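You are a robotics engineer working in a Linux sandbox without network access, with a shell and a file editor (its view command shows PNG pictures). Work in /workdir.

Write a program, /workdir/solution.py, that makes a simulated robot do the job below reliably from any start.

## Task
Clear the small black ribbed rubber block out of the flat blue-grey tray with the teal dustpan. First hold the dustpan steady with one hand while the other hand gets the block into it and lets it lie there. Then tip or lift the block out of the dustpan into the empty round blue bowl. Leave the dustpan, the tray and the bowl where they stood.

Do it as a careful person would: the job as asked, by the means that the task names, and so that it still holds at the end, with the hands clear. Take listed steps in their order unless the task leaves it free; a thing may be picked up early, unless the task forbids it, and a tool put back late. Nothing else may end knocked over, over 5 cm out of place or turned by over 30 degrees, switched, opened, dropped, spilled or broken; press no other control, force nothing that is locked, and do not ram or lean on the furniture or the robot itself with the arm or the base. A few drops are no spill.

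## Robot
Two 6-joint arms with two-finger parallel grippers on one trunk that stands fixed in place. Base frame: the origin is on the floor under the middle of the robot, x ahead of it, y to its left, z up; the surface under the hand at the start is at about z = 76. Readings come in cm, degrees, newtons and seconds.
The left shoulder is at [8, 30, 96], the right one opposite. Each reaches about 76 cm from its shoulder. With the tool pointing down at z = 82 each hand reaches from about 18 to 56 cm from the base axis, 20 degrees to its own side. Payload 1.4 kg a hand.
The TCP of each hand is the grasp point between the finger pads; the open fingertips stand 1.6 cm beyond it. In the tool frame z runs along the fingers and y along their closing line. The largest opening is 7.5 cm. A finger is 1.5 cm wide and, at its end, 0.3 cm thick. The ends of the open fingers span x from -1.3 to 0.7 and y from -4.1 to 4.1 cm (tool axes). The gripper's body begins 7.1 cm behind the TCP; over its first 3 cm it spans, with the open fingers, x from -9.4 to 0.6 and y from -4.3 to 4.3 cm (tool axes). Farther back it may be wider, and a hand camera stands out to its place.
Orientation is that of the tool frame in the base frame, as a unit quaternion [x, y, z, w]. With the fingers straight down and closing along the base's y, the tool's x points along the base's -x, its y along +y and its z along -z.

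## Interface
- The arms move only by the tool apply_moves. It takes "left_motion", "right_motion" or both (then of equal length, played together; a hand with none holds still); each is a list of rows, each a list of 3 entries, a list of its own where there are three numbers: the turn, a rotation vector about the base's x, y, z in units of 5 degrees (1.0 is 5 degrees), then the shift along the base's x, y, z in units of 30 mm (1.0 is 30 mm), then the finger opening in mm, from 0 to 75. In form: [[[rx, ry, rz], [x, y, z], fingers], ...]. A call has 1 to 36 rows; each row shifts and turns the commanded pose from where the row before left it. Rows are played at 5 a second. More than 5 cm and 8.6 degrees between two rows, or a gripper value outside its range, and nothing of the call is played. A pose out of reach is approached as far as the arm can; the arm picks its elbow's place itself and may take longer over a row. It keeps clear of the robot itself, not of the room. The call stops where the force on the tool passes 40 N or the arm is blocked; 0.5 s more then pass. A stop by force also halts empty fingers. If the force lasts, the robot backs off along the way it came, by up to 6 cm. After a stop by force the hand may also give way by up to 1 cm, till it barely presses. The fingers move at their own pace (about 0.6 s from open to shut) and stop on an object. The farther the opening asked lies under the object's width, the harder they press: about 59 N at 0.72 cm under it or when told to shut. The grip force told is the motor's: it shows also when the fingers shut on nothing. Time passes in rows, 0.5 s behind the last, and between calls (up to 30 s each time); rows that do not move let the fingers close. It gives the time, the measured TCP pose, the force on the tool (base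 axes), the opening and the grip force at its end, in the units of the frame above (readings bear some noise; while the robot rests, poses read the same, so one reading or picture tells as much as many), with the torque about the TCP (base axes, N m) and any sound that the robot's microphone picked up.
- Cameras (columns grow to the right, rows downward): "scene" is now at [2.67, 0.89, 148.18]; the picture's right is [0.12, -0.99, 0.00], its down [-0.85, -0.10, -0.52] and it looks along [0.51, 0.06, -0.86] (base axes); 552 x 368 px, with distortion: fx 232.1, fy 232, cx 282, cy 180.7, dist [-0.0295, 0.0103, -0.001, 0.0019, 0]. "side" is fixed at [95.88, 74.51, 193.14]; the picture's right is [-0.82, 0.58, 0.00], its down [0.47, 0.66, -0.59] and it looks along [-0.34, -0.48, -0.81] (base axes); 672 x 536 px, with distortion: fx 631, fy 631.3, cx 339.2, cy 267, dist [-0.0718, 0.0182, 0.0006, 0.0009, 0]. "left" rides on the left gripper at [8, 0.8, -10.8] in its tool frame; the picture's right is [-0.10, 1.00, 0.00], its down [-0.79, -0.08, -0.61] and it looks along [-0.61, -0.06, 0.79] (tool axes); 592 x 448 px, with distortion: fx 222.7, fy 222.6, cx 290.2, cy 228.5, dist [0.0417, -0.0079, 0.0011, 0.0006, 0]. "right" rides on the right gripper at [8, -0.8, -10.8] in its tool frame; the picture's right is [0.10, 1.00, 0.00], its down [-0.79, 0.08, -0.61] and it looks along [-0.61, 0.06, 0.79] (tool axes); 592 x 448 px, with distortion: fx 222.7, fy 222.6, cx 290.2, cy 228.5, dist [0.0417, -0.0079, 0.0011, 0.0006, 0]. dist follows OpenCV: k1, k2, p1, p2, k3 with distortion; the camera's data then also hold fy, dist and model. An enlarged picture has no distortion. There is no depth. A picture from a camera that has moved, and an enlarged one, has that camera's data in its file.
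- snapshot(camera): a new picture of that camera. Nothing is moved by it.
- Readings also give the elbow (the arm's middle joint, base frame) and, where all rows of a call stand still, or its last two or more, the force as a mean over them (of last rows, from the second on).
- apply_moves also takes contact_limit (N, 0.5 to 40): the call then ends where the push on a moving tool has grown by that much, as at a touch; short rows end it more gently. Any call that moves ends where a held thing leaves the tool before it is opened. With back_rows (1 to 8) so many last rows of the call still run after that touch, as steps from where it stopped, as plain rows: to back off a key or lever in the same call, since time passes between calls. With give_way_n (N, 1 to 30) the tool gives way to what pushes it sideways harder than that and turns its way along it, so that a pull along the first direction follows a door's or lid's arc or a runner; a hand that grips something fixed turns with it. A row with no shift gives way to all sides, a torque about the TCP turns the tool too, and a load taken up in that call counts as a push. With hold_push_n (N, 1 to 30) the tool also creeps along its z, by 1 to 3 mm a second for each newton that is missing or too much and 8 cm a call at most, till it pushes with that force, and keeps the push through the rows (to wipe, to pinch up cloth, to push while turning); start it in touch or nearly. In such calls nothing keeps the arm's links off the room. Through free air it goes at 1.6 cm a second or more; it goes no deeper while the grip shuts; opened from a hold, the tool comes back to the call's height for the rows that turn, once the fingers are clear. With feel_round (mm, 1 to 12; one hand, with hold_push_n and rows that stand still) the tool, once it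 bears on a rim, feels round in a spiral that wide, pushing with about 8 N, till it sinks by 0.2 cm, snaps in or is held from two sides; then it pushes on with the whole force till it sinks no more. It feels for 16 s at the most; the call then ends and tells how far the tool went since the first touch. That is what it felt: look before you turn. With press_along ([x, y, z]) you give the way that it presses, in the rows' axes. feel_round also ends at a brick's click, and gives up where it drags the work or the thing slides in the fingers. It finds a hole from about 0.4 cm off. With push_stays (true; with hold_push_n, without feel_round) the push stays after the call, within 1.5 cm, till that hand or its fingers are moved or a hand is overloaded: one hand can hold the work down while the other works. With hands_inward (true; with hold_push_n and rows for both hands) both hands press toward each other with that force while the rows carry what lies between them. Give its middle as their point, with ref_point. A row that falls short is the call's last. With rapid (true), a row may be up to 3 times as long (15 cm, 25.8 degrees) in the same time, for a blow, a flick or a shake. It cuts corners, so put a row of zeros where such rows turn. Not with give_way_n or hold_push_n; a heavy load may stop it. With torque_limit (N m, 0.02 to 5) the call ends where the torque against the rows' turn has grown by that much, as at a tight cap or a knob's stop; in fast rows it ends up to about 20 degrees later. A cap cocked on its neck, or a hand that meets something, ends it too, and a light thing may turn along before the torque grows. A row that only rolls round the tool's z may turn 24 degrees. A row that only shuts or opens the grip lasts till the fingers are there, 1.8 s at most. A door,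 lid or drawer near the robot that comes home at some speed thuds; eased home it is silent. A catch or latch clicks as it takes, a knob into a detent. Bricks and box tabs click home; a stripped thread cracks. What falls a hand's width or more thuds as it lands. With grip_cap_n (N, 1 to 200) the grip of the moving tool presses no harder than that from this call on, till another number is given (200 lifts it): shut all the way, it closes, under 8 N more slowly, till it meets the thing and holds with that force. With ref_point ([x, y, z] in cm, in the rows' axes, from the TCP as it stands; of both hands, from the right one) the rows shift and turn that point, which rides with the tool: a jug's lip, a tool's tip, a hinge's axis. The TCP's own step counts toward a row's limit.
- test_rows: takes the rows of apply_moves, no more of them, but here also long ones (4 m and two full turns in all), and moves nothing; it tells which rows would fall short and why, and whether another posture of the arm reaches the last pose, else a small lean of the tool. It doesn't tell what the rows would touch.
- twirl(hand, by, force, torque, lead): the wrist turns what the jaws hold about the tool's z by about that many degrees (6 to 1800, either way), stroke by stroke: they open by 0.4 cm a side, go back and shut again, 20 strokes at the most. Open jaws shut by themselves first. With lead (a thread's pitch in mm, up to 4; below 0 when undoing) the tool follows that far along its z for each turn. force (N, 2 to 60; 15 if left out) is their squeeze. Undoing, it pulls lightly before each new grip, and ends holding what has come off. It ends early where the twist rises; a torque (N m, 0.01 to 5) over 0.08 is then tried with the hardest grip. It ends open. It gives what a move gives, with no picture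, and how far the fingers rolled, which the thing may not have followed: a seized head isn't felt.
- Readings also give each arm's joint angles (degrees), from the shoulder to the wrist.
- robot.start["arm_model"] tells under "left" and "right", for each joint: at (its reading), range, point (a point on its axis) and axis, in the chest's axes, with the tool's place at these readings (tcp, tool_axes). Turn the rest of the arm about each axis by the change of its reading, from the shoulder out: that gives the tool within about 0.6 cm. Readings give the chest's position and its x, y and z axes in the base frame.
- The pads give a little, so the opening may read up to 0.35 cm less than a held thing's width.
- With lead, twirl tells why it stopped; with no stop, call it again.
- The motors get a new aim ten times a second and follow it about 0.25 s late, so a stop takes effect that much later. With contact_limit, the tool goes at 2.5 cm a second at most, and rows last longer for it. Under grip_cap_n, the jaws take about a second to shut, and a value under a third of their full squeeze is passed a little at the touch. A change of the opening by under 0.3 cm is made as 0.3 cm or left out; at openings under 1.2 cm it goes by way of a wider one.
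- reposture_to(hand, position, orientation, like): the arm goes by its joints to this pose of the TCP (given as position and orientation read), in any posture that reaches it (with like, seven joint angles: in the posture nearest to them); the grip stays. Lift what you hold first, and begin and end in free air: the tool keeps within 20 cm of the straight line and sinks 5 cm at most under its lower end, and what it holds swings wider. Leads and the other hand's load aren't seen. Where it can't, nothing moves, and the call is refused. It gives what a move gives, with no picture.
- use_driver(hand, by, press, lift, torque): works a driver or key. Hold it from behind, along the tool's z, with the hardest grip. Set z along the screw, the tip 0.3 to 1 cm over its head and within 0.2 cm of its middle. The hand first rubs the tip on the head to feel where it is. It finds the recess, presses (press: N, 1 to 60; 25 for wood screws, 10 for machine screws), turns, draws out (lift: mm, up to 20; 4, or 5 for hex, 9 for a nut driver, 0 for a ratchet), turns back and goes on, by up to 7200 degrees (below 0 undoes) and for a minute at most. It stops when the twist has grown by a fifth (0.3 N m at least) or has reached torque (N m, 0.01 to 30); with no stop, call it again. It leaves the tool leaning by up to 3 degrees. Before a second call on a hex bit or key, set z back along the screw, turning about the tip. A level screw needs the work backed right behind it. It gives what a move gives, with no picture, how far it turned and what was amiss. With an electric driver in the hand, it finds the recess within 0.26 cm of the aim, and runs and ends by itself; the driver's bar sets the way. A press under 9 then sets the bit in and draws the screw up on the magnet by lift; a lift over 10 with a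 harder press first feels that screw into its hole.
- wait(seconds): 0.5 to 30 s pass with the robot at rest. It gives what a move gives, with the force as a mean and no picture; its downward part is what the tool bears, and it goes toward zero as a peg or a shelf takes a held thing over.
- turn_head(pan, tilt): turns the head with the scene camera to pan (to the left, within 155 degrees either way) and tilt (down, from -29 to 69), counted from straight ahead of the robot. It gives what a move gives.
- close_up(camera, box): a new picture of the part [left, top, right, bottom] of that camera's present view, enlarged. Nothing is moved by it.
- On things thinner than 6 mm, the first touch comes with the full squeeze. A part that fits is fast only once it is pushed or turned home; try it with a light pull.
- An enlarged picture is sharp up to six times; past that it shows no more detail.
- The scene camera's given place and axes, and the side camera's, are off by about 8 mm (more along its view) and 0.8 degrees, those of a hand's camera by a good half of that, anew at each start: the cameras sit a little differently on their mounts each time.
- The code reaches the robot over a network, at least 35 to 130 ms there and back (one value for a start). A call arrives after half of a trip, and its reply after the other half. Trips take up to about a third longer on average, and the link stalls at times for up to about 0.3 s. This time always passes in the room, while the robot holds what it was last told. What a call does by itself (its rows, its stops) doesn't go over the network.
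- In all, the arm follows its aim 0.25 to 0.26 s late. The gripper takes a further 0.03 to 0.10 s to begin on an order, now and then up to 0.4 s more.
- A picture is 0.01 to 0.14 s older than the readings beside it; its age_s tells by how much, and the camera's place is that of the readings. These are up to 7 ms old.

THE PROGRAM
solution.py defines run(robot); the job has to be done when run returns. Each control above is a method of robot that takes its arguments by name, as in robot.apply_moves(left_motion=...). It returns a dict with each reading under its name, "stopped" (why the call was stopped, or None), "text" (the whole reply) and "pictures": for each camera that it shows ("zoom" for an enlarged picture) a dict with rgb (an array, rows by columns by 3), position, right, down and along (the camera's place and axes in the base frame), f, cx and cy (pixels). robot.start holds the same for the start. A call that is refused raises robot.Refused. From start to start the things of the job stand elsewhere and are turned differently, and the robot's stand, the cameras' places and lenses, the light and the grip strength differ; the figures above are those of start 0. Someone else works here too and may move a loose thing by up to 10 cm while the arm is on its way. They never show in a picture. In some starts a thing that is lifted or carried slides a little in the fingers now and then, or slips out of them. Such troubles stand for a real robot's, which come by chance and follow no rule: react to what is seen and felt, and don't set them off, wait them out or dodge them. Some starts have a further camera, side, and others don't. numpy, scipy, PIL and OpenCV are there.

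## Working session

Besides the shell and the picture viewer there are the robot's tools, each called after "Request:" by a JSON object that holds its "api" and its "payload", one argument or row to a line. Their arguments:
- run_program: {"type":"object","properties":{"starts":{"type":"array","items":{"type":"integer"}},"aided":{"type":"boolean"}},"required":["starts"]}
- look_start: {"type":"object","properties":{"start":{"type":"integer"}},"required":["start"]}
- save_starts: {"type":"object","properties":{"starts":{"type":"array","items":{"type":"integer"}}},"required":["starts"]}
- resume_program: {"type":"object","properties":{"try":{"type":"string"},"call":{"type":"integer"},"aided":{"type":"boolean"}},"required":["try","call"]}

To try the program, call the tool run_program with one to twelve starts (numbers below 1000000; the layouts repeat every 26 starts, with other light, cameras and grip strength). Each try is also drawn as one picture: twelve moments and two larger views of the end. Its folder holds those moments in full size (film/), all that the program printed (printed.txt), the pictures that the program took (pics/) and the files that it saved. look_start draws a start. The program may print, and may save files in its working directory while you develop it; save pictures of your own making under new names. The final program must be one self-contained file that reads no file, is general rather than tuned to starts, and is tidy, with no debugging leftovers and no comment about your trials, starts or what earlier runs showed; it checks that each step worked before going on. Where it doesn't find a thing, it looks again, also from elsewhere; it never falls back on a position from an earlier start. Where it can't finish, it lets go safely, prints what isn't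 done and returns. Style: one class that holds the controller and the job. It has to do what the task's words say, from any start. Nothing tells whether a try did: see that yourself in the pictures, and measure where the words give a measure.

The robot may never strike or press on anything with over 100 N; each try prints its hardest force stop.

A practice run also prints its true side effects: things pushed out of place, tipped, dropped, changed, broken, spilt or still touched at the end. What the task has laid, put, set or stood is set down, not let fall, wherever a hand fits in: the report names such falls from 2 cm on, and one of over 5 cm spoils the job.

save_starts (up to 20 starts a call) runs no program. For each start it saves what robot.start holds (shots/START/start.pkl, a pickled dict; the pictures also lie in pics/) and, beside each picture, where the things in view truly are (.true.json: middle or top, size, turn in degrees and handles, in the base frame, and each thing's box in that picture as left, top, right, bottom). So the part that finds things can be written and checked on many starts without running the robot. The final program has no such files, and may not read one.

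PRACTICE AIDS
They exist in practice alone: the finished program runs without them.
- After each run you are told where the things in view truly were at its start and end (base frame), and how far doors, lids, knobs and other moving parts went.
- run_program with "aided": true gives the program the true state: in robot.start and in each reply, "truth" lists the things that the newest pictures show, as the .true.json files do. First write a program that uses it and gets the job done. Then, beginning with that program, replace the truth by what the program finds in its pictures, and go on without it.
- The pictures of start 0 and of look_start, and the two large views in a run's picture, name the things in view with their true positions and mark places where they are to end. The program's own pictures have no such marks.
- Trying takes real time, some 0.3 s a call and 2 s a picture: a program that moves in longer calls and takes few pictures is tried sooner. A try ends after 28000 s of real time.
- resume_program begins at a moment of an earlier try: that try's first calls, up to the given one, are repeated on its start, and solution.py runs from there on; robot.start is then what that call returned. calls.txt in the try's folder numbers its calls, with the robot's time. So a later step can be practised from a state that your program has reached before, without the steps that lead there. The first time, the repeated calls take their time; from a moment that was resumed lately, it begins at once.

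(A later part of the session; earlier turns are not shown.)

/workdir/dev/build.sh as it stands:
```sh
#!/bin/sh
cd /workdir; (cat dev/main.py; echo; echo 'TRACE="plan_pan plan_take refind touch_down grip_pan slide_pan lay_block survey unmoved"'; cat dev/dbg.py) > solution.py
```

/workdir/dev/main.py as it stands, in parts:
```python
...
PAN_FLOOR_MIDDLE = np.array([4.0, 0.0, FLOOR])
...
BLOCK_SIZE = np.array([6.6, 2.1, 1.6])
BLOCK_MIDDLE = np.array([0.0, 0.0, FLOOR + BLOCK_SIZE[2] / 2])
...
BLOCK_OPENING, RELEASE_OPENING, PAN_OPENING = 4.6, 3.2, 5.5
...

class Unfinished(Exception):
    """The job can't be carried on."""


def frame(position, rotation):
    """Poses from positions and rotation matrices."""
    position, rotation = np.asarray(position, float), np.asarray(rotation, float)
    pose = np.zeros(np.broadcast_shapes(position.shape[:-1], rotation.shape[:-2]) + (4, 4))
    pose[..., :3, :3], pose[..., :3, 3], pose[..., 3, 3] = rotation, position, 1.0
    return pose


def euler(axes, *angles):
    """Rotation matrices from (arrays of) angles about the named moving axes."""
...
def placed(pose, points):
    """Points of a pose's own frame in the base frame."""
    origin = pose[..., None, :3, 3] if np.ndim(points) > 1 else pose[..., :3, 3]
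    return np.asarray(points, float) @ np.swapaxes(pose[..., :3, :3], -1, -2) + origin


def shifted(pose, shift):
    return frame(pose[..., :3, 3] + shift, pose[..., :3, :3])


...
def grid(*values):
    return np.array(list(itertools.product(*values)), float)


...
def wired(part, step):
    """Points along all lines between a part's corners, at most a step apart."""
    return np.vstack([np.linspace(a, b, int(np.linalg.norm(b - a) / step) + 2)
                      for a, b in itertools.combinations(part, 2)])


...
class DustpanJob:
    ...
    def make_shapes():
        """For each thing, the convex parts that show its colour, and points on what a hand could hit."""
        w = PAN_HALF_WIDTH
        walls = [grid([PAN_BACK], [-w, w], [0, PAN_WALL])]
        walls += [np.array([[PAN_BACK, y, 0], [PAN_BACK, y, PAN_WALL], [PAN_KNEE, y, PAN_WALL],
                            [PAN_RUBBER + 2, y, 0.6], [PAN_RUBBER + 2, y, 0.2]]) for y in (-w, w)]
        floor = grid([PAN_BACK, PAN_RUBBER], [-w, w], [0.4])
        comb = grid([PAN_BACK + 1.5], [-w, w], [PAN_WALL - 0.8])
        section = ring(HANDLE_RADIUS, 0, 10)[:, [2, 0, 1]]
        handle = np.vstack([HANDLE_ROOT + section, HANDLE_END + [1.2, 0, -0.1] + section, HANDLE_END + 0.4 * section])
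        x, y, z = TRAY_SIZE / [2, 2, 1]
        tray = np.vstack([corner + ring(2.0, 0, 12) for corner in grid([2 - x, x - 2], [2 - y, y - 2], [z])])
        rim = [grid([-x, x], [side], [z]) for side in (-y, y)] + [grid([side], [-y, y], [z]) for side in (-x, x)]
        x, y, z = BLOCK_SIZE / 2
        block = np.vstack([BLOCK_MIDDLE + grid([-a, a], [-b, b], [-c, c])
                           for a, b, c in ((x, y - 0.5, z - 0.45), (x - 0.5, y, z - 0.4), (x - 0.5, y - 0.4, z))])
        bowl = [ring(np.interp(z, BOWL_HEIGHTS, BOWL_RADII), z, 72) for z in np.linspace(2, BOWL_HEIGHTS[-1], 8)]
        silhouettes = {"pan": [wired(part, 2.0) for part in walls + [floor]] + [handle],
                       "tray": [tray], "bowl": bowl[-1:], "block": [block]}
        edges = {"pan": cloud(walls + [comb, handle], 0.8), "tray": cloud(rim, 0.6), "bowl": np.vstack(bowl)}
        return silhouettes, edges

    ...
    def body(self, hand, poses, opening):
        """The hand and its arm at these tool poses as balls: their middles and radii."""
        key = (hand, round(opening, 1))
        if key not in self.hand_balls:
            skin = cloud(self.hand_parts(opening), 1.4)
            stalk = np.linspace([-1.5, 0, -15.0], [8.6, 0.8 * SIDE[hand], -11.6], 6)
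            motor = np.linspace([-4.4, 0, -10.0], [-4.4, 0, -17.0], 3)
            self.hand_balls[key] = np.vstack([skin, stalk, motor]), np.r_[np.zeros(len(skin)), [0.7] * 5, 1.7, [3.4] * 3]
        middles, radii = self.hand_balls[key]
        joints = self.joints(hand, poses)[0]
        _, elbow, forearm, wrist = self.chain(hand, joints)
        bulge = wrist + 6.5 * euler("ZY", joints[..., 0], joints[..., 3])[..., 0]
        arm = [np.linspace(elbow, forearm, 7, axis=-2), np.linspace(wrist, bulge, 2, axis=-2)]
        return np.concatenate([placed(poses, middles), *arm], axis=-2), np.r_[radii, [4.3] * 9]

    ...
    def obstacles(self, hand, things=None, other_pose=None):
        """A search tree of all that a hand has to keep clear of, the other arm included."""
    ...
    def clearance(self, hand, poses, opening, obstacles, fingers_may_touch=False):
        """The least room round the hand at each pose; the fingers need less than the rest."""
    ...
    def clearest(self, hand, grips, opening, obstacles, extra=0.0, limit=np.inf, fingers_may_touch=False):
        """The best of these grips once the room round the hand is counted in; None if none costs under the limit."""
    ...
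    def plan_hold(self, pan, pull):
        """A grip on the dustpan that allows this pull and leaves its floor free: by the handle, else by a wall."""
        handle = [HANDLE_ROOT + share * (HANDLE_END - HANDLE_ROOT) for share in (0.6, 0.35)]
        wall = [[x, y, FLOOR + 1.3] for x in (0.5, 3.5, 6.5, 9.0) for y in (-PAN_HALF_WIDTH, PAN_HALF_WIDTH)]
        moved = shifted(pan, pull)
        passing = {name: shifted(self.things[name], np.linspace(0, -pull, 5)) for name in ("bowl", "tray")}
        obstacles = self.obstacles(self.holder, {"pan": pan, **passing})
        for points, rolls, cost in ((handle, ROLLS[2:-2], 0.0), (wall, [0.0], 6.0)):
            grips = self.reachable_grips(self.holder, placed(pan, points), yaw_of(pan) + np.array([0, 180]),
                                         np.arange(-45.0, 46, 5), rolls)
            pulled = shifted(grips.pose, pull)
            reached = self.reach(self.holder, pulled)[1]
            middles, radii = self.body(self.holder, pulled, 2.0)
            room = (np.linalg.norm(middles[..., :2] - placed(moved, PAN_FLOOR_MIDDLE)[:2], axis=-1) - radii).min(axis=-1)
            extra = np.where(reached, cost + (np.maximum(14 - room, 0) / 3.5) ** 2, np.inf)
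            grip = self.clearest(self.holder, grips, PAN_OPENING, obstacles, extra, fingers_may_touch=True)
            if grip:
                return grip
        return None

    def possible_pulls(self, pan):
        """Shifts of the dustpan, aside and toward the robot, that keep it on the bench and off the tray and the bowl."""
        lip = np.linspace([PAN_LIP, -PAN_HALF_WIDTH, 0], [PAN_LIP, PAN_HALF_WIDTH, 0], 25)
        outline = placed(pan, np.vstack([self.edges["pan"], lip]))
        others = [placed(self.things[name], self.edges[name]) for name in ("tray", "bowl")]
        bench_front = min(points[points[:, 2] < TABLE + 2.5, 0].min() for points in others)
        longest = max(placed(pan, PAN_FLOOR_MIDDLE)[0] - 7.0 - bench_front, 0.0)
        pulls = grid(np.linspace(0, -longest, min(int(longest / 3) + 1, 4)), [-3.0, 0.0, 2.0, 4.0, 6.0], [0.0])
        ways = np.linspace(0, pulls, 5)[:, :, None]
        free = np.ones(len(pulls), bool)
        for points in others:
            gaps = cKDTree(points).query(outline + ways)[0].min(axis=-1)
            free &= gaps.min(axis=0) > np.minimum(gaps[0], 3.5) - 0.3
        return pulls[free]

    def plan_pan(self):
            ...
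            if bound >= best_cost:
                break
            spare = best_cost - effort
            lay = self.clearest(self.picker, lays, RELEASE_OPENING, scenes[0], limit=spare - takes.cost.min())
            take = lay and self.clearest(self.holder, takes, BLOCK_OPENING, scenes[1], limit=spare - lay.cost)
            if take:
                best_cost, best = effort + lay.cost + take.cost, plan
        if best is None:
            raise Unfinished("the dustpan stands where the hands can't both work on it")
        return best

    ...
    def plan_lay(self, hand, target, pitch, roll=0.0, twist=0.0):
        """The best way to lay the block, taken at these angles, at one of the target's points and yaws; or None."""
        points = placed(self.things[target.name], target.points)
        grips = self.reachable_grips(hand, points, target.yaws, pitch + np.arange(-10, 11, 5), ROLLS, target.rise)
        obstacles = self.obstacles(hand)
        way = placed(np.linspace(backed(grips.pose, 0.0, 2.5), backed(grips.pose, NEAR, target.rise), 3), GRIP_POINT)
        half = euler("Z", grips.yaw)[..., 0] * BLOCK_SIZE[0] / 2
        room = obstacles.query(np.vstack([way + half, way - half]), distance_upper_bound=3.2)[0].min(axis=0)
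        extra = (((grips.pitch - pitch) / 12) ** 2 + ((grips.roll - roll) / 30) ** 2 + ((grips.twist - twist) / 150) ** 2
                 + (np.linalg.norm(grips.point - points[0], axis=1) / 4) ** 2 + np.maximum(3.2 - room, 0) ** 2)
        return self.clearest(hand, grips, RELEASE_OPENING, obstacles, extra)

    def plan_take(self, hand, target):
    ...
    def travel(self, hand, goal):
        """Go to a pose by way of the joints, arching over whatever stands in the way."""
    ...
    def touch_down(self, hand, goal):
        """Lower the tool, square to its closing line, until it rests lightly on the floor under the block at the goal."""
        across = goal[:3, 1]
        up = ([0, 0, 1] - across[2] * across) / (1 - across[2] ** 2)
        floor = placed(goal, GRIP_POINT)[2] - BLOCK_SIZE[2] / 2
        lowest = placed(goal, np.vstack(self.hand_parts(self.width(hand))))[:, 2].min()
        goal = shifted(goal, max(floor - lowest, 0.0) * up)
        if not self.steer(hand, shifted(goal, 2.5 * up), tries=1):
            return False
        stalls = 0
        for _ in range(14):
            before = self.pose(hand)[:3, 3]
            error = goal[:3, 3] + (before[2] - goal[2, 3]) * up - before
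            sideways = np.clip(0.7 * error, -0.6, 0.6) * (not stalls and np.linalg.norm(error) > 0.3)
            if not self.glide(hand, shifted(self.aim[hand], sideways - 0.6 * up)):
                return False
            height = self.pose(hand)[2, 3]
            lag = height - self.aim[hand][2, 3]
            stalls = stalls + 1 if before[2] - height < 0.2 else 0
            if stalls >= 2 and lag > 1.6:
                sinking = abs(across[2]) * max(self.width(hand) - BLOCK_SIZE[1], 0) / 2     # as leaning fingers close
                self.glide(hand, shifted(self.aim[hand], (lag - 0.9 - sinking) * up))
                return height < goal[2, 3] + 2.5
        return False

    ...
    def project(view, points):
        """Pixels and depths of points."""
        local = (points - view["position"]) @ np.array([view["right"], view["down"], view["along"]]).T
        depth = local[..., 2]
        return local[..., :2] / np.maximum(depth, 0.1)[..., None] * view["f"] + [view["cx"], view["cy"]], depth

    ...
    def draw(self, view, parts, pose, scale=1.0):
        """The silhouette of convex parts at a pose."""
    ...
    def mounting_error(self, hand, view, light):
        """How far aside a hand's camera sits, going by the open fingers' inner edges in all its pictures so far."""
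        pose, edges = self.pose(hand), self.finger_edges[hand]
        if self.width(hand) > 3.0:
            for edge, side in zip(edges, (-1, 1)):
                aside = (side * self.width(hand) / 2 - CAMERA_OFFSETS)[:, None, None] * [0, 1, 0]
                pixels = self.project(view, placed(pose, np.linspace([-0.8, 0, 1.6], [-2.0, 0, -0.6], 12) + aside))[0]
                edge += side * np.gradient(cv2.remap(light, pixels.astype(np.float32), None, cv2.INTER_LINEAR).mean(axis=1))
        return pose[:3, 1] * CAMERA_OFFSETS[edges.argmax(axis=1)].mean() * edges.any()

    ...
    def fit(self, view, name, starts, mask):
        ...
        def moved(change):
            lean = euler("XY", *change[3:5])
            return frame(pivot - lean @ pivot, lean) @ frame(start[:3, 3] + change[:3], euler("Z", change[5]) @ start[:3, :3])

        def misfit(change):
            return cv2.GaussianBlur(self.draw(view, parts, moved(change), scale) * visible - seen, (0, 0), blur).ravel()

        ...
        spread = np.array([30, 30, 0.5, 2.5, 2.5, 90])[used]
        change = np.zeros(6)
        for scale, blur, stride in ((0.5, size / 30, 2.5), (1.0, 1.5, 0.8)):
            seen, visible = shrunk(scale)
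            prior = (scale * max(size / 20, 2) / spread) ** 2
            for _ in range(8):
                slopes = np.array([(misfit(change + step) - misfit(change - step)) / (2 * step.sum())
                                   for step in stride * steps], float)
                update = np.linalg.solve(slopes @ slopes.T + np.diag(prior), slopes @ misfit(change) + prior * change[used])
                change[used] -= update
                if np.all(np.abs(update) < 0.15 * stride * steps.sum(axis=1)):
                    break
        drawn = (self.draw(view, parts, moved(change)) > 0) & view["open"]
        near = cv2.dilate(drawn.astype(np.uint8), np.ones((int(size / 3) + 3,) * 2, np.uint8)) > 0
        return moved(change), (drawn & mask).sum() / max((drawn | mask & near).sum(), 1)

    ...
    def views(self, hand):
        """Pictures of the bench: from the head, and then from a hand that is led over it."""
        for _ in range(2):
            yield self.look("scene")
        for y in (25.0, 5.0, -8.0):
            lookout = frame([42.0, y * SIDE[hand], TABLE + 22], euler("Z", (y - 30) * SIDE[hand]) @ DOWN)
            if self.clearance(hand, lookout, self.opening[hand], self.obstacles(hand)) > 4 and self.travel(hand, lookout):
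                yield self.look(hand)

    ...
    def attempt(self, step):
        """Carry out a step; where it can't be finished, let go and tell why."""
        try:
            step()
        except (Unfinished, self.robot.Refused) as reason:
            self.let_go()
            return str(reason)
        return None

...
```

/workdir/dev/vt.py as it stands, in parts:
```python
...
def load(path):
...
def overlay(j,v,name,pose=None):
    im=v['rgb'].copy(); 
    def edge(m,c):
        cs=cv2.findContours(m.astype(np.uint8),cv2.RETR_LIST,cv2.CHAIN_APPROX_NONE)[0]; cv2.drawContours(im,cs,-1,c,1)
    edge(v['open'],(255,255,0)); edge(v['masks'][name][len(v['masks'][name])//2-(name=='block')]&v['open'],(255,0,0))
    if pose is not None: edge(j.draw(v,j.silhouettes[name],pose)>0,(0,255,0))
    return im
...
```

```bash
cd /workdir; python - <<'E'
p='dev/main.py'; s=open(p).read()
def rep(a,b,n=1):
    global s
    assert s.count(a)==n,(a,s.count(a)); s=s.replace(a,b)
rep('''

class Unfinished(Exception):
    """The job can't be carried on."""
''','')
s=s.replace('raise Unfinished(','raise RuntimeError(').replace('except (Unfinished,','except (RuntimeError,')
rep('''        x, y, z = BLOCK_SIZE / 2
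        block = np.vstack([BLOCK_MIDDLE + grid([-a, a], [-b, b], [-c, c])
                           for a, b, c in ((x, y - 0.5, z - 0.45), (x - 0.5, y, z - 0.4), (x - 0.5, y - 0.4, z))])
''','')
rep('''        silhouettes = {"pan": [wired(part, 2.0) for part in walls + [floor]] + [handle],
                       "tray": [tray], "bowl": bowl[-1:], "block": [block]}
''','''        pan = [wired(part, 2.0) for part in walls + [floor]] + [handle]
        silhouettes = {"pan": pan, "tray": [tray], "bowl": bowl[-1:]}
''')
rep('''"""For each thing, the convex parts that show its colour, and points on what a hand could hit."""''',
    '''"""For each container, the convex parts that show its colour, and points on what a hand could hit."""''')
rep('''            self.hand_balls[key] = np.vstack([skin, stalk, motor]), np.r_[np.zeros(len(skin)), [0.7] * 5, 1.7, [3.4] * 3]
''','''            radii = np.r_[np.zeros(len(skin)), [0.7] * 5, 1.7, [3.4] * 3]
            self.hand_balls[key] = np.vstack([skin, stalk, motor]), radii
''')
rep('''            room = (np.linalg.norm(middles[..., :2] - placed(moved, PAN_FLOOR_MIDDLE)[:2], axis=-1) - radii).min(axis=-1)
''','''            room = (np.linalg.norm(middles[..., :2] - floor[:2], axis=-1) - radii).min(axis=-1)
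''')
rep('''        moved = shifted(pan, pull)
        passing =''','''        floor = placed(pan, PAN_FLOOR_MIDDLE) + pull
        passing =''')
rep('''"""Shifts of the dustpan, aside and toward the robot, that keep it on the bench and off the tray and the bowl."""''',
    '''"""Shifts of the dustpan, aside and toward the robot, that keep it on the bench and off the other things."""''')
rep('''        extra = (((grips.pitch - pitch) / 12) ** 2 + ((grips.roll - roll) / 30) ** 2 + ((grips.twist - twist) / 150) ** 2
                 + (np.linalg.norm(grips.point - points[0], axis=1) / 4) ** 2 + np.maximum(3.2 - room, 0) ** 2)
        return self.clearest(hand, grips, RELEASE_OPENING, obstacles, extra)
''','''        flaws = [(grips.pitch - pitch) / 12, (grips.roll - roll) / 30, (grips.twist - twist) / 150,
                 np.linalg.norm(grips.point - points[0], axis=1) / 4, np.maximum(3.2 - room, 0)]
        return self.clearest(hand, grips, RELEASE_OPENING, obstacles, np.square(flaws).sum(axis=0))
''')
rep('''"""Lower the tool, square to its closing line, until it rests lightly on the floor under the block at the goal."""''',
    '''"""Lower the tool, square to its closing line, until it rests lightly on the floor at the goal."""''')
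rep('''                pixels = self.project(view, placed(pose, np.linspace([-0.8, 0, 1.6], [-2.0, 0, -0.6], 12) + aside))[0]
                edge += side * np.gradient(cv2.remap(light, pixels.astype(np.float32), None, cv2.INTER_LINEAR).mean(axis=1))
''','''                lines = placed(pose, np.linspace([-0.8, 0, 1.6], [-2.0, 0, -0.6], 12) + aside)
                pixels = self.project(view, lines)[0].astype(np.float32)
                edge += side * np.gradient(cv2.remap(light, pixels, None, cv2.INTER_LINEAR).mean(axis=1))
''')
rep('''            return frame(pivot - lean @ pivot, lean) @ frame(start[:3, 3] + change[:3], euler("Z", change[5]) @ start[:3, :3])
''','''            upright = frame(start[:3, 3] + change[:3], euler("Z", change[5]) @ start[:3, :3])
            return frame(pivot - lean @ pivot, lean) @ upright
''')
rep('''                update = np.linalg.solve(slopes @ slopes.T + np.diag(prior), slopes @ misfit(change) + prior * change[used])
''','''                gradient = slopes @ misfit(change) + prior * change[used]
                update = np.linalg.solve(slopes @ slopes.T + np.diag(prior), gradient)
''')
rep('''            if self.clearance(hand, lookout, self.opening[hand], self.obstacles(hand)) > 4 and self.travel(hand, lookout):
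''','''            room = self.clearance(hand, lookout, self.opening[hand], self.obstacles(hand))
            if room > 4 and self.travel(hand, lookout):
''')
open(p,'w').write(s)
p='dev/vt.py'; s=open(p).read()
s=s.replace("j.draw(v,j.silhouettes[name],pose)","j.draw(v,j.silhouettes.get(name) or [BLOCK_MIDDLE+grid([-3.2,3.2],[-.9,.9],[-.5,.5])],pose)")
open(p,'w').write(s)
E
awk 'length>120{print FILENAME":"FNR": "length}' dev/main.py; python - <<'E'
import ast,re,collections
src=open('/workdir/dev/main.py').read(); t=ast.parse(src)
names=collections.Counter(re.findall(r'[A-Za-z_]\w*',src))
for n in ast.walk(t):
    if isinstance(n,(ast.FunctionDef,)) and names[n.name]<2: print('unused def',n.name)
    if isinstance(n,ast.Name) and isinstance(n.ctx,ast.Store) and names[n.id]<2: print('unused',n.id)
    if isinstance(n,ast.Attribute) and isinstance(n.ctx,ast.Store) and names[n.attr]<2: print('unused attr',n.attr)
E
python dev/t.py 0 8 22; sed -n 1,48p dev/main.py
```

```text
unused def __init__
0 (c3.3 [40, -3] y0 p-10 r4 t44) [-6.8  4. ] [ 6. -5.] 120 (c2.9 [49, -25] y-90 p10 r0 t-87) 4.6 (c2.1 [51, -4] y300 p10 r8 t-82) (c4.1 [51, -4] y-60 p-25 r4 t-23) 4.6 (c2.7 [54, 27] y15 p-25 r0 t18) 7.2/10.3s
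8 (c1.6 [50, -3] y0 p-30 r0 t36) [-11.4   4. ] [ 3.  -2.5] 20 (c4.9 [59, -25] y90 p-20 r-8 t87) 4.6 (c3.9 [54, -2] y20 p-20 r20 t-12) (c5.7 [54, -2] y20 p-25 r-8 t54) 4.6 (c2.8 [53, 28] y15 p-25 r-4 t17) 2.2/4.5s
22 (c3.7 [45, -8] y0 p-15 r-12 t43) [-10.2   4. ] [ 3.  -2.5] 20 (c2.2 [54, -30] y-90 p-10 r0 t-89) 4.6 (c1.7 [50, -6] y20 p-10 r16 t-5) (c5.7 [50, -6] y20 p-20 r-12 t60) 4.6 (c3.0 [55, 20] y30 p-20 r-12 t41) 3.3/5.7s
"""Lay the rubber block from the tray into the held dustpan, then lift it into the bowl.

Lengths are in cm, angles in degrees, and poses are 4 x 4 matrices in the base frame.
The head camera gives the layout; the hand cameras give each thing relative to the fingers;
heights are felt by touch.
"""
import itertools
from collections import namedtuple

import cv2
import numpy as np
from scipy.spatial import cKDTree
from scipy.spatial.transform import Rotation

TABLE = 76.0
FLOOR = 0.5                     # height of the floors of the tray, the dustpan and the bowl

# The dustpan, in a frame under its middle with x toward the lip.
PAN_LIP, PAN_RUBBER, PAN_KNEE, PAN_BACK = 17.15, 12.65, 0.3, -4.4
PAN_HALF_WIDTH, PAN_WALL = 12.2, 4.8
PAN_FLOOR_MIDDLE = np.array([4.0, 0.0, FLOOR])
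HANDLE_ROOT, HANDLE_END = np.array([-4.4, 0.0, 4.0]), np.array([-17.15, 0.0, 5.4])
HANDLE_RADIUS = 1.1
BOWL_HEIGHTS, BOWL_RADII = (0.7, 2.0, 9.3), (7.0, 8.7, 12.4)
TRAY_SIZE = np.array([32.0, 24.0, 2.2])
BLOCK_SIZE = np.array([6.6, 2.1, 1.6])
BLOCK_MIDDLE = np.array([0.0, 0.0, FLOOR + BLOCK_SIZE[2] / 2])

SIDE = {"left": 1.0, "right": -1.0}
DOWN = np.diag([-1.0, 1.0, -1.0])           # fingers down, hand camera on the robot's side
GRIP_POINT = np.array([-0.3, 0.0, 0.8])     # in the tool frame, between the ends of the pads
HAND_CAMERA = np.array([8.0, 0.0, -10.8])
CAMERA_OFFSETS = np.linspace(-1.2, 1.2, 49)
TRUNK_FRONT = 21.0              # the hand cameras stay ahead of this
HOVER, NEAR = 8.0, 5.0          # a hand looks from this far back along its fingers before it comes down
BOWL_RISE = 7.0                 # and from this much higher over the bowl, so that the block clears its rim
BLOCK_OPENING, RELEASE_OPENING, PAN_OPENING = 4.6, 3.2, 5.5
PAN_SQUEEZE, BLOCK_SQUEEZE = 25, 200
GRIP_WIDTHS = {"handle": (1.5, 3.0), "wall": (0.08, 1.0), "block": (1.0, 3.2)}
PITCHES, ROLLS = np.arange(-45.0, 21, 5), np.arange(-32.0, 33, 4)
GOOD_FIT = {"pan": 0.75, "bowl": 0.7, "tray": 0.6, "block": 0.6}

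Grip = namedtuple("Grip", "cost pose point yaw pitch roll twist")
Target = namedtuple("Target", "name points yaws rise")


def frame(position, rotation):
    """Poses from positions and rotation matrices."""
```

```bash
cd /workdir; python - <<'E'
import json,glob,collections
c=collections.Counter()
for f in glob.glob('shots/*/pics/000_scene.true.json'):
    for t in json.load(open(f))['things']:
        if t['name'] in('dustpan','grey tray','blue wash bowl','rubber grip') and 'foot_top_z' in t: c[t['name'],tuple(t['foot_top_z']),tuple(t['size']) if t['name']!='blue wash bowl' else 0]+=1
print(c)
E
cp dev/main.py solution.py; cp dev/main.py dev/main_v6.py
```

```text
Counter({('dustpan', (76.0, 82.4), (34.3, 24.5, 6.4)): 40, ('rubber grip', (76.4, 78.0), (6.6, 2.1, 1.6)): 40, ('blue wash bowl', (76.0, 85.3), 0): 40, ('grey tray', (76.0, 78.2), (24.0, 32.0, 2.2)): 40})
```

Request:
{"api": "run_program", "payload": {
  "starts": [2001,2002,2003,2004,2005,2006,2007,2008,2009,2010]
}}

```text
start 2001: the program ran to its end; ended at 160 s after 109 calls; force stops 0; side effects: none; picture: runs/022_start2001/film.png
truly, at the start (base frame, cm): dustpan middle [57.2, -8.0, 79.2], turned 0.0 degrees; rubber grip middle [54.0, -30.0, 77.2], turned -90.0 degrees; dustpan top [61.0, -8.0, 76.5], turned 0.0 degrees; blue wash bowl middle [64.5, 23.4, 80.6], turned 91.0 degrees; grey tray middle [60.0, -34.0, 77.1], turned -90.0 degrees; left bench drawer middle [59.8, 18.0, 63.3], slid to 0.0 (shut 0.0, open 31.0); right bench drawer middle [59.8, -44.0, 63.3], slid to 0.0 (shut 0.0, open 31.0)
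truly, at the end (base frame, cm): dustpan middle [57.0, -8.4, 79.2], turned 1.0 degrees; rubber grip middle [62.5, 22.9, 77.2], turned 2.0 degrees; dustpan top [60.8, -8.3, 76.5], turned 1.0 degrees; blue wash bowl middle [64.9, 23.3, 80.6], turned 91.0 degrees; grey tray middle [60.4, -34.0, 77.1], turned -90.0 degrees
truly, parts that move: left bench drawer slides from 0 (shut) to 310 (open) mm: 0 at the start, 0 to 0 on the way, 0 at the end; right bench drawer slides from 0 (shut) to 310 (open) mm: 0 at the start, 0 to 0 on the way, 0 at the end; kitchen scale tare button slides from 0 (shut) to 2 (open) mm: -0 at the start, -0 to -0 on the way, -0 at the end

start 2002: the program ran to its end; ended at 126 s after 98 calls; force stops 0; side effects: none; picture: runs/022_start2002/film.png
truly, at the start (base frame, cm): dustpan middle [52.2, -3.0, 79.2], turned 0.0 degrees; rubber grip middle [49.0, -25.0, 77.2], turned -90.0 degrees; dustpan top [56.0, -3.0, 76.5], turned 0.0 degrees; blue wash bowl middle [57.6, 27.7, 80.6], turned 148.0 degrees; grey tray middle [55.0, -29.0, 77.1], turned -90.0 degrees; left bench drawer middle [54.8, 23.0, 63.3], slid to 0.0 (shut 0.0, open 31.0); right bench drawer middle [54.8, -39.0, 63.3], slid to 0.0 (shut 0.0, open 31.0); sponge middle [75.0, 53.0, 77.6]
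truly, at the end (base frame, cm): dustpan middle [52.5, -2.7, 79.2], turned 0.0 degrees; rubber grip middle [59.0, 26.8, 77.2], turned -105.0 degrees; dustpan top [56.3, -2.7, 76.5], turned 0.0 degrees; blue wash bowl middle [58.0, 27.7, 80.6], turned 148.0 degrees; grey tray middle [55.3, -29.0, 77.1], turned -90.0 degrees; right bench drawer middle [54.8, -39.0, 63.3], slid to 0.0 (shut 0.0, open 31.0)
truly, parts that move: left bench drawer slides from 0 (shut) to 310 (open) mm: 0 at the start, 0 to 0 on the way, 0 at the end; right bench drawer slides from 0 (shut) to 310 (open) mm: 0 at the start, 0 to 0 on the way, 0 at the end; kitchen scale tare button slides from 0 (shut) to 2 (open) mm: -0 at the start, -0 to -0 on the way, -0 at the end

start 2003: the program ran to its end; ended at 152 s after 118 calls; force stops 0; side effects: none; picture: runs/022_start2003/film.png
truly, at the start (base frame, cm): dustpan middle [47.2, -3.0, 79.2], turned 0.0 degrees; rubber grip middle [44.0, -25.0, 77.2], turned -90.0 degrees; dustpan top [51.0, -3.0, 76.5], turned 0.0 degrees; blue wash bowl middle [54.3, 26.8, 80.6], turned 71.0 degrees; grey tray middle [50.0, -29.0, 77.1], turned -90.0 degrees; left bench drawer middle [49.8, 23.0, 63.3], slid to 0.0 (shut 0.0, open 31.0); right bench drawer middle [49.8, -39.0, 63.3], slid to 0.0 (shut 0.0, open 31.0); sponge middle [70.0, 53.0, 77.6]
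truly, at the end (base frame, cm): dustpan middle [54.2, -0.6, 79.2], turned 1.0 degrees; rubber grip middle [51.6, 28.7, 77.2], turned -29.0 degrees; dustpan top [58.0, -0.5, 76.5], turned 1.0 degrees; blue wash bowl middle [55.5, 26.7, 80.6], turned 71.0 degrees; grey tray middle [49.9, -29.0, 77.1], turned -90.0 degrees; right bench drawer middle [49.8, -39.0, 63.3], slid to 0.0 (shut 0.0, open 31.0); left bench drawer middle [49.8, 23.0, 63.3], slid to 0.0 (shut 0.0, open 31.0)
truly, parts that move: left bench drawer slides from 0 (shut) to 310 (open) mm: 0 at the start, 0 to 0 on the way, 0 at the end; right bench drawer slides from 0 (shut) to 310 (open) mm: 0 at the start, 0 to 0 on the way, 0 at the end; kitchen scale tare button slides from 0 (shut) to 2 (open) mm: -0 at the start, -0 to -0 on the way, -0 at the end

start 2004: the program ran to its end; ended at 164 s after 115 calls; force stops 0; side effects: none; picture: runs/022_start2004/film.png
truly, at the start (base frame, cm): dustpan middle [52.2, -8.0, 79.2], turned 0.0 degrees; rubber grip middle [49.0, -30.0, 77.2], turned -90.0 degrees; dustpan top [56.0, -8.0, 76.5], turned 0.0 degrees; blue wash bowl middle [51.1, 23.7, 80.6], turned -50.0 degrees; grey tray middle [55.0, -34.0, 77.1], turned -90.0 degrees; left bench drawer middle [54.8, 18.0, 63.3], slid to 0.0 (shut 0.0, open 31.0); right bench drawer middle [54.8, -44.0, 63.3], slid to 0.0 (shut 0.0, open 31.0); sponge middle [75.0, 48.0, 77.6]
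truly, at the end (base frame, cm): dustpan middle [58.1, -8.3, 79.2], turned 0.0 degrees; rubber grip middle [52.4, 21.9, 77.2], turned -138.0 degrees; dustpan top [61.8, -8.4, 76.5], turned 0.0 degrees; blue wash bowl middle [51.1, 23.7, 80.6], turned -50.0 degrees; grey tray middle [54.8, -34.0, 77.1], turned -90.0 degrees; right bench drawer middle [54.8, -44.0, 63.3], slid to 0.0 (shut 0.0, open 31.0)
truly, parts that move: left bench drawer slides from 0 (shut) to 310 (open) mm: 0 at the start, 0 to 0 on the way, 0 at the end; right bench drawer slides from 0 (shut) to 310 (open) mm: 0 at the start, 0 to 0 on the way, 0 at the end; kitchen scale tare button slides from 0 (shut) to 2 (open) mm: -0 at the start, -0 to -0 on the way, -0 at the end

start 2005: the program ran to its end; ended at 163 s after 118 calls; force stops 0; side effects: none; picture: runs/022_start2005/film.png
truly, at the start (base frame, cm): dustpan middle [57.2, -8.0, 79.2], turned 0.0 degrees; rubber grip middle [54.0, -30.0, 77.2], turned -90.0 degrees; dustpan top [61.0, -8.0, 76.5], turned 0.0 degrees; blue wash bowl middle [53.4, 23.6, 80.6], turned -95.0 degrees; grey tray middle [60.0, -34.0, 77.1], turned -90.0 degrees; left bench drawer middle [59.8, 18.0, 63.3], slid to 0.0 (shut 0.0, open 31.0); right bench drawer middle [59.8, -44.0, 63.3], slid to 0.0 (shut 0.0, open 31.0)
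truly, at the end (base frame, cm): dustpan middle [57.1, -7.9, 79.2], turned 2.0 degrees; rubber grip middle [55.3, 23.3, 77.2], turned 49.0 degrees; dustpan top [60.9, -7.8, 76.5], turned 2.0 degrees; blue wash bowl middle [53.4, 23.6, 80.6], turned -95.0 degrees; grey tray middle [59.6, -34.0, 77.1], turned -90.0 degrees
truly, parts that move: left bench drawer slides from 0 (shut) to 310 (open) mm: 0 at the start, 0 to 0 on the way, 0 at the end; right bench drawer slides from 0 (shut) to 310 (open) mm: 0 at the start, 0 to 0 on the way, 0 at the end; kitchen scale tare button slides from 0 (shut) to 2 (open) mm: -0 at the start, -0 to -0 on the way, -0 at the end

start 2006: the program ran to its end; ended at 150 s after 116 calls; force stops 0; side effects: none; picture: runs/022_start2006/film.png
truly, at the start (base frame, cm): dustpan middle [52.2, -3.0, 79.2], turned 0.0 degrees; rubber grip middle [49.0, -25.0, 77.2], turned -90.0 degrees; dustpan top [56.0, -3.0, 76.5], turned 0.0 degrees; blue wash bowl middle [56.8, 26.7, 80.6], turned -163.0 degrees; grey tray middle [55.0, -29.0, 77.1], turned -90.0 degrees; left bench drawer middle [54.8, 23.0, 63.3], slid to 0.0 (shut 0.0, open 31.0); right bench drawer middle [54.8, -39.0, 63.3], slid to 0.0 (shut 0.0, open 31.0); sponge middle [75.0, 53.0, 77.6]
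truly, at the end (base frame, cm): dustpan middle [58.5, -0.1, 79.2], turned 1.0 degrees; rubber grip middle [56.4, 24.6, 77.2], turned -122.0 degrees; dustpan top [62.3, -0.1, 76.5], turned 1.0 degrees; blue wash bowl middle [56.8, 26.7, 80.6], turned -163.0 degrees; grey tray middle [55.0, -29.0, 77.1], turned -90.0 degrees; right bench drawer middle [54.8, -39.0, 63.3], slid to 0.0 (shut 0.0, open 31.0)
truly, parts that move: left bench drawer slides from 0 (shut) to 310 (open) mm: 0 at the start, 0 to 0 on the way, 0 at the end; right bench drawer slides from 0 (shut) to 310 (open) mm: 0 at the start, 0 to 0 on the way, 0 at the end; kitchen scale tare button slides from 0 (shut) to 2 (open) mm: -0 at the start, -0 to -0 on the way, -0 at the end

start 2007: the program ran to its end; ended at 137 s after 104 calls; force stops 0; side effects: none; picture: runs/022_start2007/film.png
truly, at the start (base frame, cm): dustpan middle [52.2, -3.0, 79.2], turned 0.0 degrees; rubber grip middle [49.0, -25.0, 77.2], turned -90.0 degrees; dustpan top [56.0, -3.0, 76.5], turned 0.0 degrees; blue wash bowl middle [50.6, 29.8, 80.6], turned -4.0 degrees; grey tray middle [55.0, -29.0, 77.1], turned -90.0 degrees; right bench drawer middle [54.8, -39.0, 63.3], slid to 0.0 (shut 0.0, open 31.0); left bench drawer middle [54.8, 23.0, 63.3], slid to 0.0 (shut 0.0, open 31.0)
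truly, at the end (base frame, cm): dustpan middle [52.3, -2.2, 79.2], turned 0.0 degrees; rubber grip middle [48.0, 29.3, 77.2], turned -148.0 degrees; dustpan top [56.0, -2.2, 76.5], turned 0.0 degrees; blue wash bowl middle [50.6, 29.8, 80.6], turned -4.0 degrees; grey tray middle [55.6, -29.0, 77.1], turned -90.0 degrees; right bench drawer middle [54.8, -39.0, 63.3], slid to 0.0 (shut 0.0, open 31.0)
truly, parts that move: right bench drawer slides from 0 (shut) to 310 (open) mm: 0 at the start, 0 to 0 on the way, 0 at the end; left bench drawer slides from 0 (shut) to 310 (open) mm: 0 at the start, 0 to 0 on the way, 0 at the end; kitchen scale tare button slides from 0 (shut) to 2 (open) mm: -0 at the start, -0 to -0 on the way, -0 at the end

start 2008: the program ran to its end; ended at 144 s after 110 calls; force stops 0; side effects: none; picture: runs/022_start2008/film.png
truly, at the start (base frame, cm): dustpan middle [57.2, -8.0, 79.2], turned 0.0 degrees; rubber grip middle [54.0, -30.0, 77.2], turned -90.0 degrees; dustpan top [61.0, -8.0, 76.5], turned 0.0 degrees; blue wash bowl middle [51.4, 26.0, 80.6], turned 108.0 degrees; grey tray middle [60.0, -34.0, 77.1], turned -90.0 degrees; left bench drawer middle [59.8, 18.0, 63.3], slid to 0.0 (shut 0.0, open 31.0); right bench drawer middle [59.8, -44.0, 63.3], slid to 0.0 (shut 0.0, open 31.0)
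truly, at the end (base frame, cm): dustpan middle [57.4, -7.7, 79.2], turned 1.0 degrees; rubber grip middle [48.9, 28.3, 77.2], turned -32.0 degrees; dustpan top [61.2, -7.6, 76.5], turned 1.0 degrees; blue wash bowl middle [51.8, 26.0, 80.6], turned 107.0 degrees; grey tray middle [60.2, -33.8, 77.1], turned -90.0 degrees
truly, parts that move: left bench drawer slides from 0 (shut) to 310 (open) mm: 0 at the start, 0 to 0 on the way, 0 at the end; right bench drawer slides from 0 (shut) to 310 (open) mm: 0 at the start, 0 to 0 on the way, 0 at the end; kitchen scale tare button slides from 0 (shut) to 2 (open) mm: -0 at the start, -0 to -0 on the way, -0 at the end

start 2009: the program ran to its end; ended at 146 s after 103 calls; force stops 0; side effects: none; picture: runs/022_start2009/film.png
truly, at the start (base frame, cm): dustpan middle [52.2, -3.0, 79.2], turned 0.0 degrees; rubber grip middle [49.0, -25.0, 77.2], turned -90.0 degrees; dustpan top [56.0, -3.0, 76.5], turned 0.0 degrees; blue wash bowl middle [53.0, 26.6, 80.6], turned 171.0 degrees; grey tray middle [55.0, -29.0, 77.1], turned -90.0 degrees; left bench drawer middle [54.8, 23.0, 63.3], slid to 0.0 (shut 0.0, open 31.0); right bench drawer middle [54.8, -39.0, 63.3], slid to 0.0 (shut 0.0, open 31.0)
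truly, at the end (base frame, cm): dustpan middle [58.7, -3.4, 79.2], turned 4.0 degrees; rubber grip middle [53.7, 26.0, 77.2], turned -179.0 degrees; dustpan top [62.5, -3.1, 76.5], turned 4.0 degrees; blue wash bowl middle [53.0, 26.6, 80.6], turned 171.0 degrees; grey tray middle [55.1, -29.0, 77.1], turned -90.0 degrees; right bench drawer middle [54.8, -39.0, 63.3], slid to 0.0 (shut 0.0, open 31.0)
truly, parts that move: left bench drawer slides from 0 (shut) to 310 (open) mm: 0 at the start, 0 to 0 on the way, 0 at the end; right bench drawer slides from 0 (shut) to 310 (open) mm: 0 at the start, 0 to 0 on the way, 0 at the end; kitchen scale tare button slides from 0 (shut) to 2 (open) mm: -0 at the start, -0 to -0 on the way, -0 at the end

start 2010: the program ran to its end; ended at 272 s after 196 calls; force stops 2, the hardest at 40 N; side effects: none; picture: runs/022_start2010/film.png
truly, at the start (base frame, cm): dustpan middle [62.2, -3.0, 79.2], turned 0.0 degrees; rubber grip middle [59.0, -25.0, 77.2], turned -90.0 degrees; dustpan top [66.0, -3.0, 76.5], turned 0.0 degrees; blue wash bowl middle [56.5, 27.8, 80.6], turned 33.0 degrees; grey tray middle [65.0, -29.0, 77.1], turned -90.0 degrees; right bench drawer middle [64.8, -39.0, 63.3], slid to 0.0 (shut 0.0, open 31.0); left bench drawer middle [64.8, 23.0, 63.3], slid to 0.0 (shut 0.0, open 31.0)
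truly, at the end (base frame, cm): dustpan middle [61.5, -2.8, 79.2], turned -1.0 degrees; rubber grip middle [53.6, 27.3, 77.2], turned 28.0 degrees; dustpan top [65.3, -2.9, 76.5], turned -1.0 degrees; blue wash bowl middle [58.4, 27.8, 80.6], turned 33.0 degrees
truly, parts that move: right bench drawer slides from 0 (shut) to 310 (open) mm: 0 at the start, 0 to 0 on the way, 0 at the end; left bench drawer slides from 0 (shut) to 310 (open) mm: 0 at the start, 0 to 0 on the way, 0 at the end; kitchen scale tare button slides from 0 (shut) to 2 (open) mm: -0 at the start, -0 to -0 on the way, -0 at the end
```

View /workdir/runs/022_start2010/film.png

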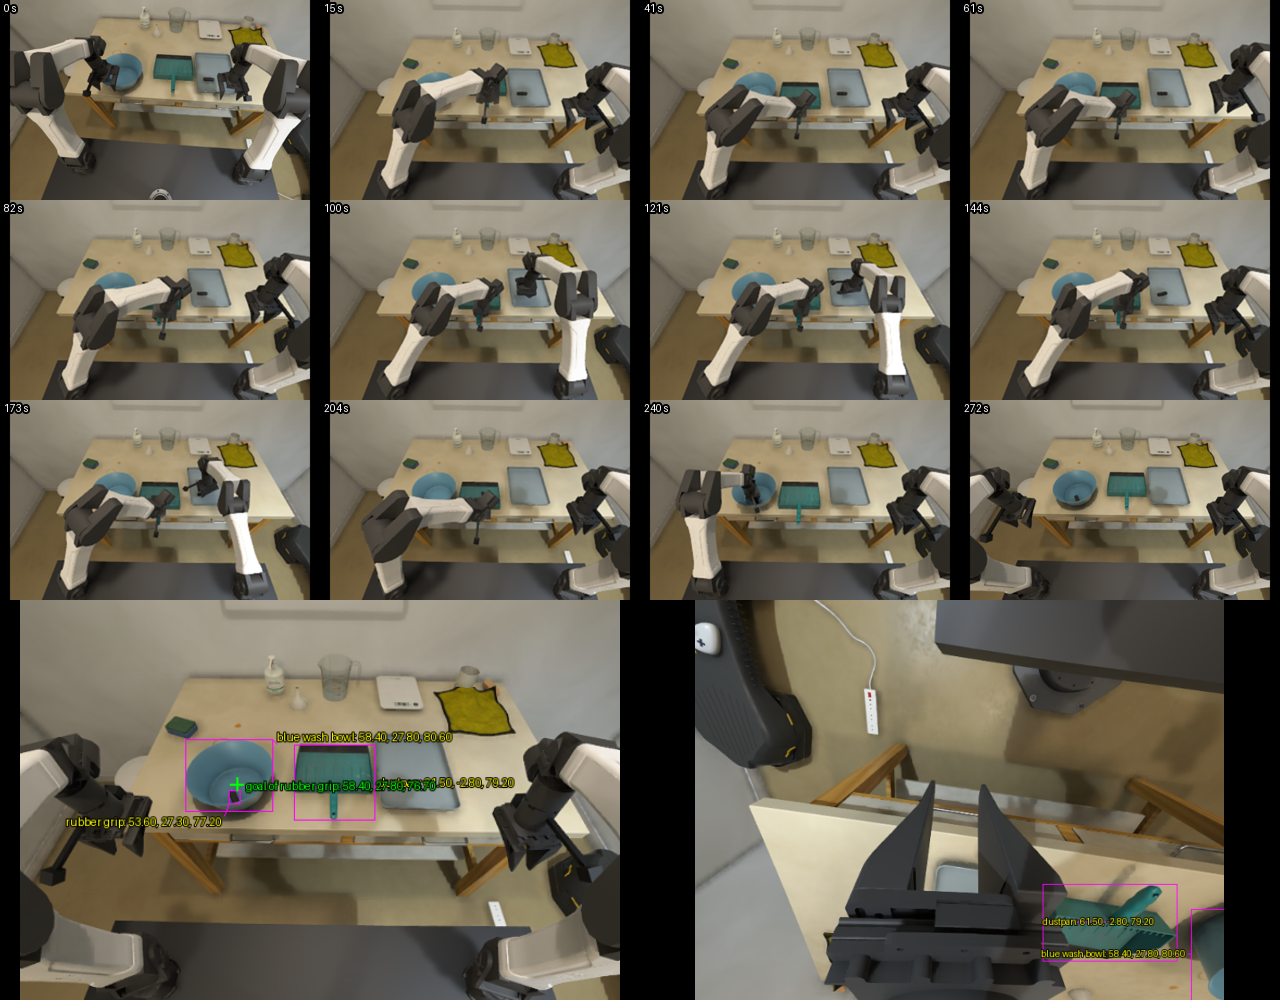

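```bash
cd /workdir; ls runs/022_start2010; cat runs/022_start2010/printed.txt; head -5 runs/022_start2010/calls.txt | cut -c1-300; grep -n -i "stop\|force" runs/022_start2010/calls.txt | cut -c1-300 | head
```

```text
calls.txt
film
film.png
pics
printed.txt
solution.py
1 1.4 s apply_moves
2 3.4 s apply_moves
3 4.8 s apply_moves
4 6.6 s apply_moves
5 7.8 s turn_head
```

```bash
cd /workdir; sh dev/build.sh
```

```text
(no output)
```

Request:
{"api": "run_program", "payload": {
  "starts": [2010],
  "aided": true
}}

```text
start 2010: the program ran to its end; ended at 268 s after 187 calls; force stops 1, the hardest at 40 N; side effects: none; picture: runs/023_start2010/film.png
truly, at the start (base frame, cm): dustpan middle [62.2, -3.0, 79.2], turned 0.0 degrees; rubber grip middle [59.0, -25.0, 77.2], turned -90.0 degrees; dustpan top [66.0, -3.0, 76.5], turned 0.0 degrees; blue wash bowl middle [56.5, 27.8, 80.6], turned 33.0 degrees; grey tray middle [65.0, -29.0, 77.1], turned -90.0 degrees; right bench drawer middle [64.8, -39.0, 63.3], slid to 0.0 (shut 0.0, open 31.0); left bench drawer middle [64.8, 23.0, 63.3], slid to 0.0 (shut 0.0, open 31.0)
truly, at the end (base frame, cm): dustpan middle [61.6, -2.5, 79.2], turned -1.0 degrees; rubber grip middle [57.0, 28.2, 77.2], turned -109.0 degrees; dustpan top [65.4, -2.6, 76.5], turned -1.0 degrees; blue wash bowl middle [56.5, 27.8, 80.6], turned 33.0 degrees; grey tray middle [65.7, -28.7, 77.1], turned -91.0 degrees
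truly, parts that move: right bench drawer slides from 0 (shut) to 310 (open) mm: 0 at the start, 0 to 0 on the way, 0 at the end; left bench drawer slides from 0 (shut) to 310 (open) mm: 0 at the start, 0 to 0 on the way, 0 at the end; kitchen scale tare button slides from 0 (shut) to 2 (open) mm: -0 at the start, -0 to -0 on the way, -0 at the end
```

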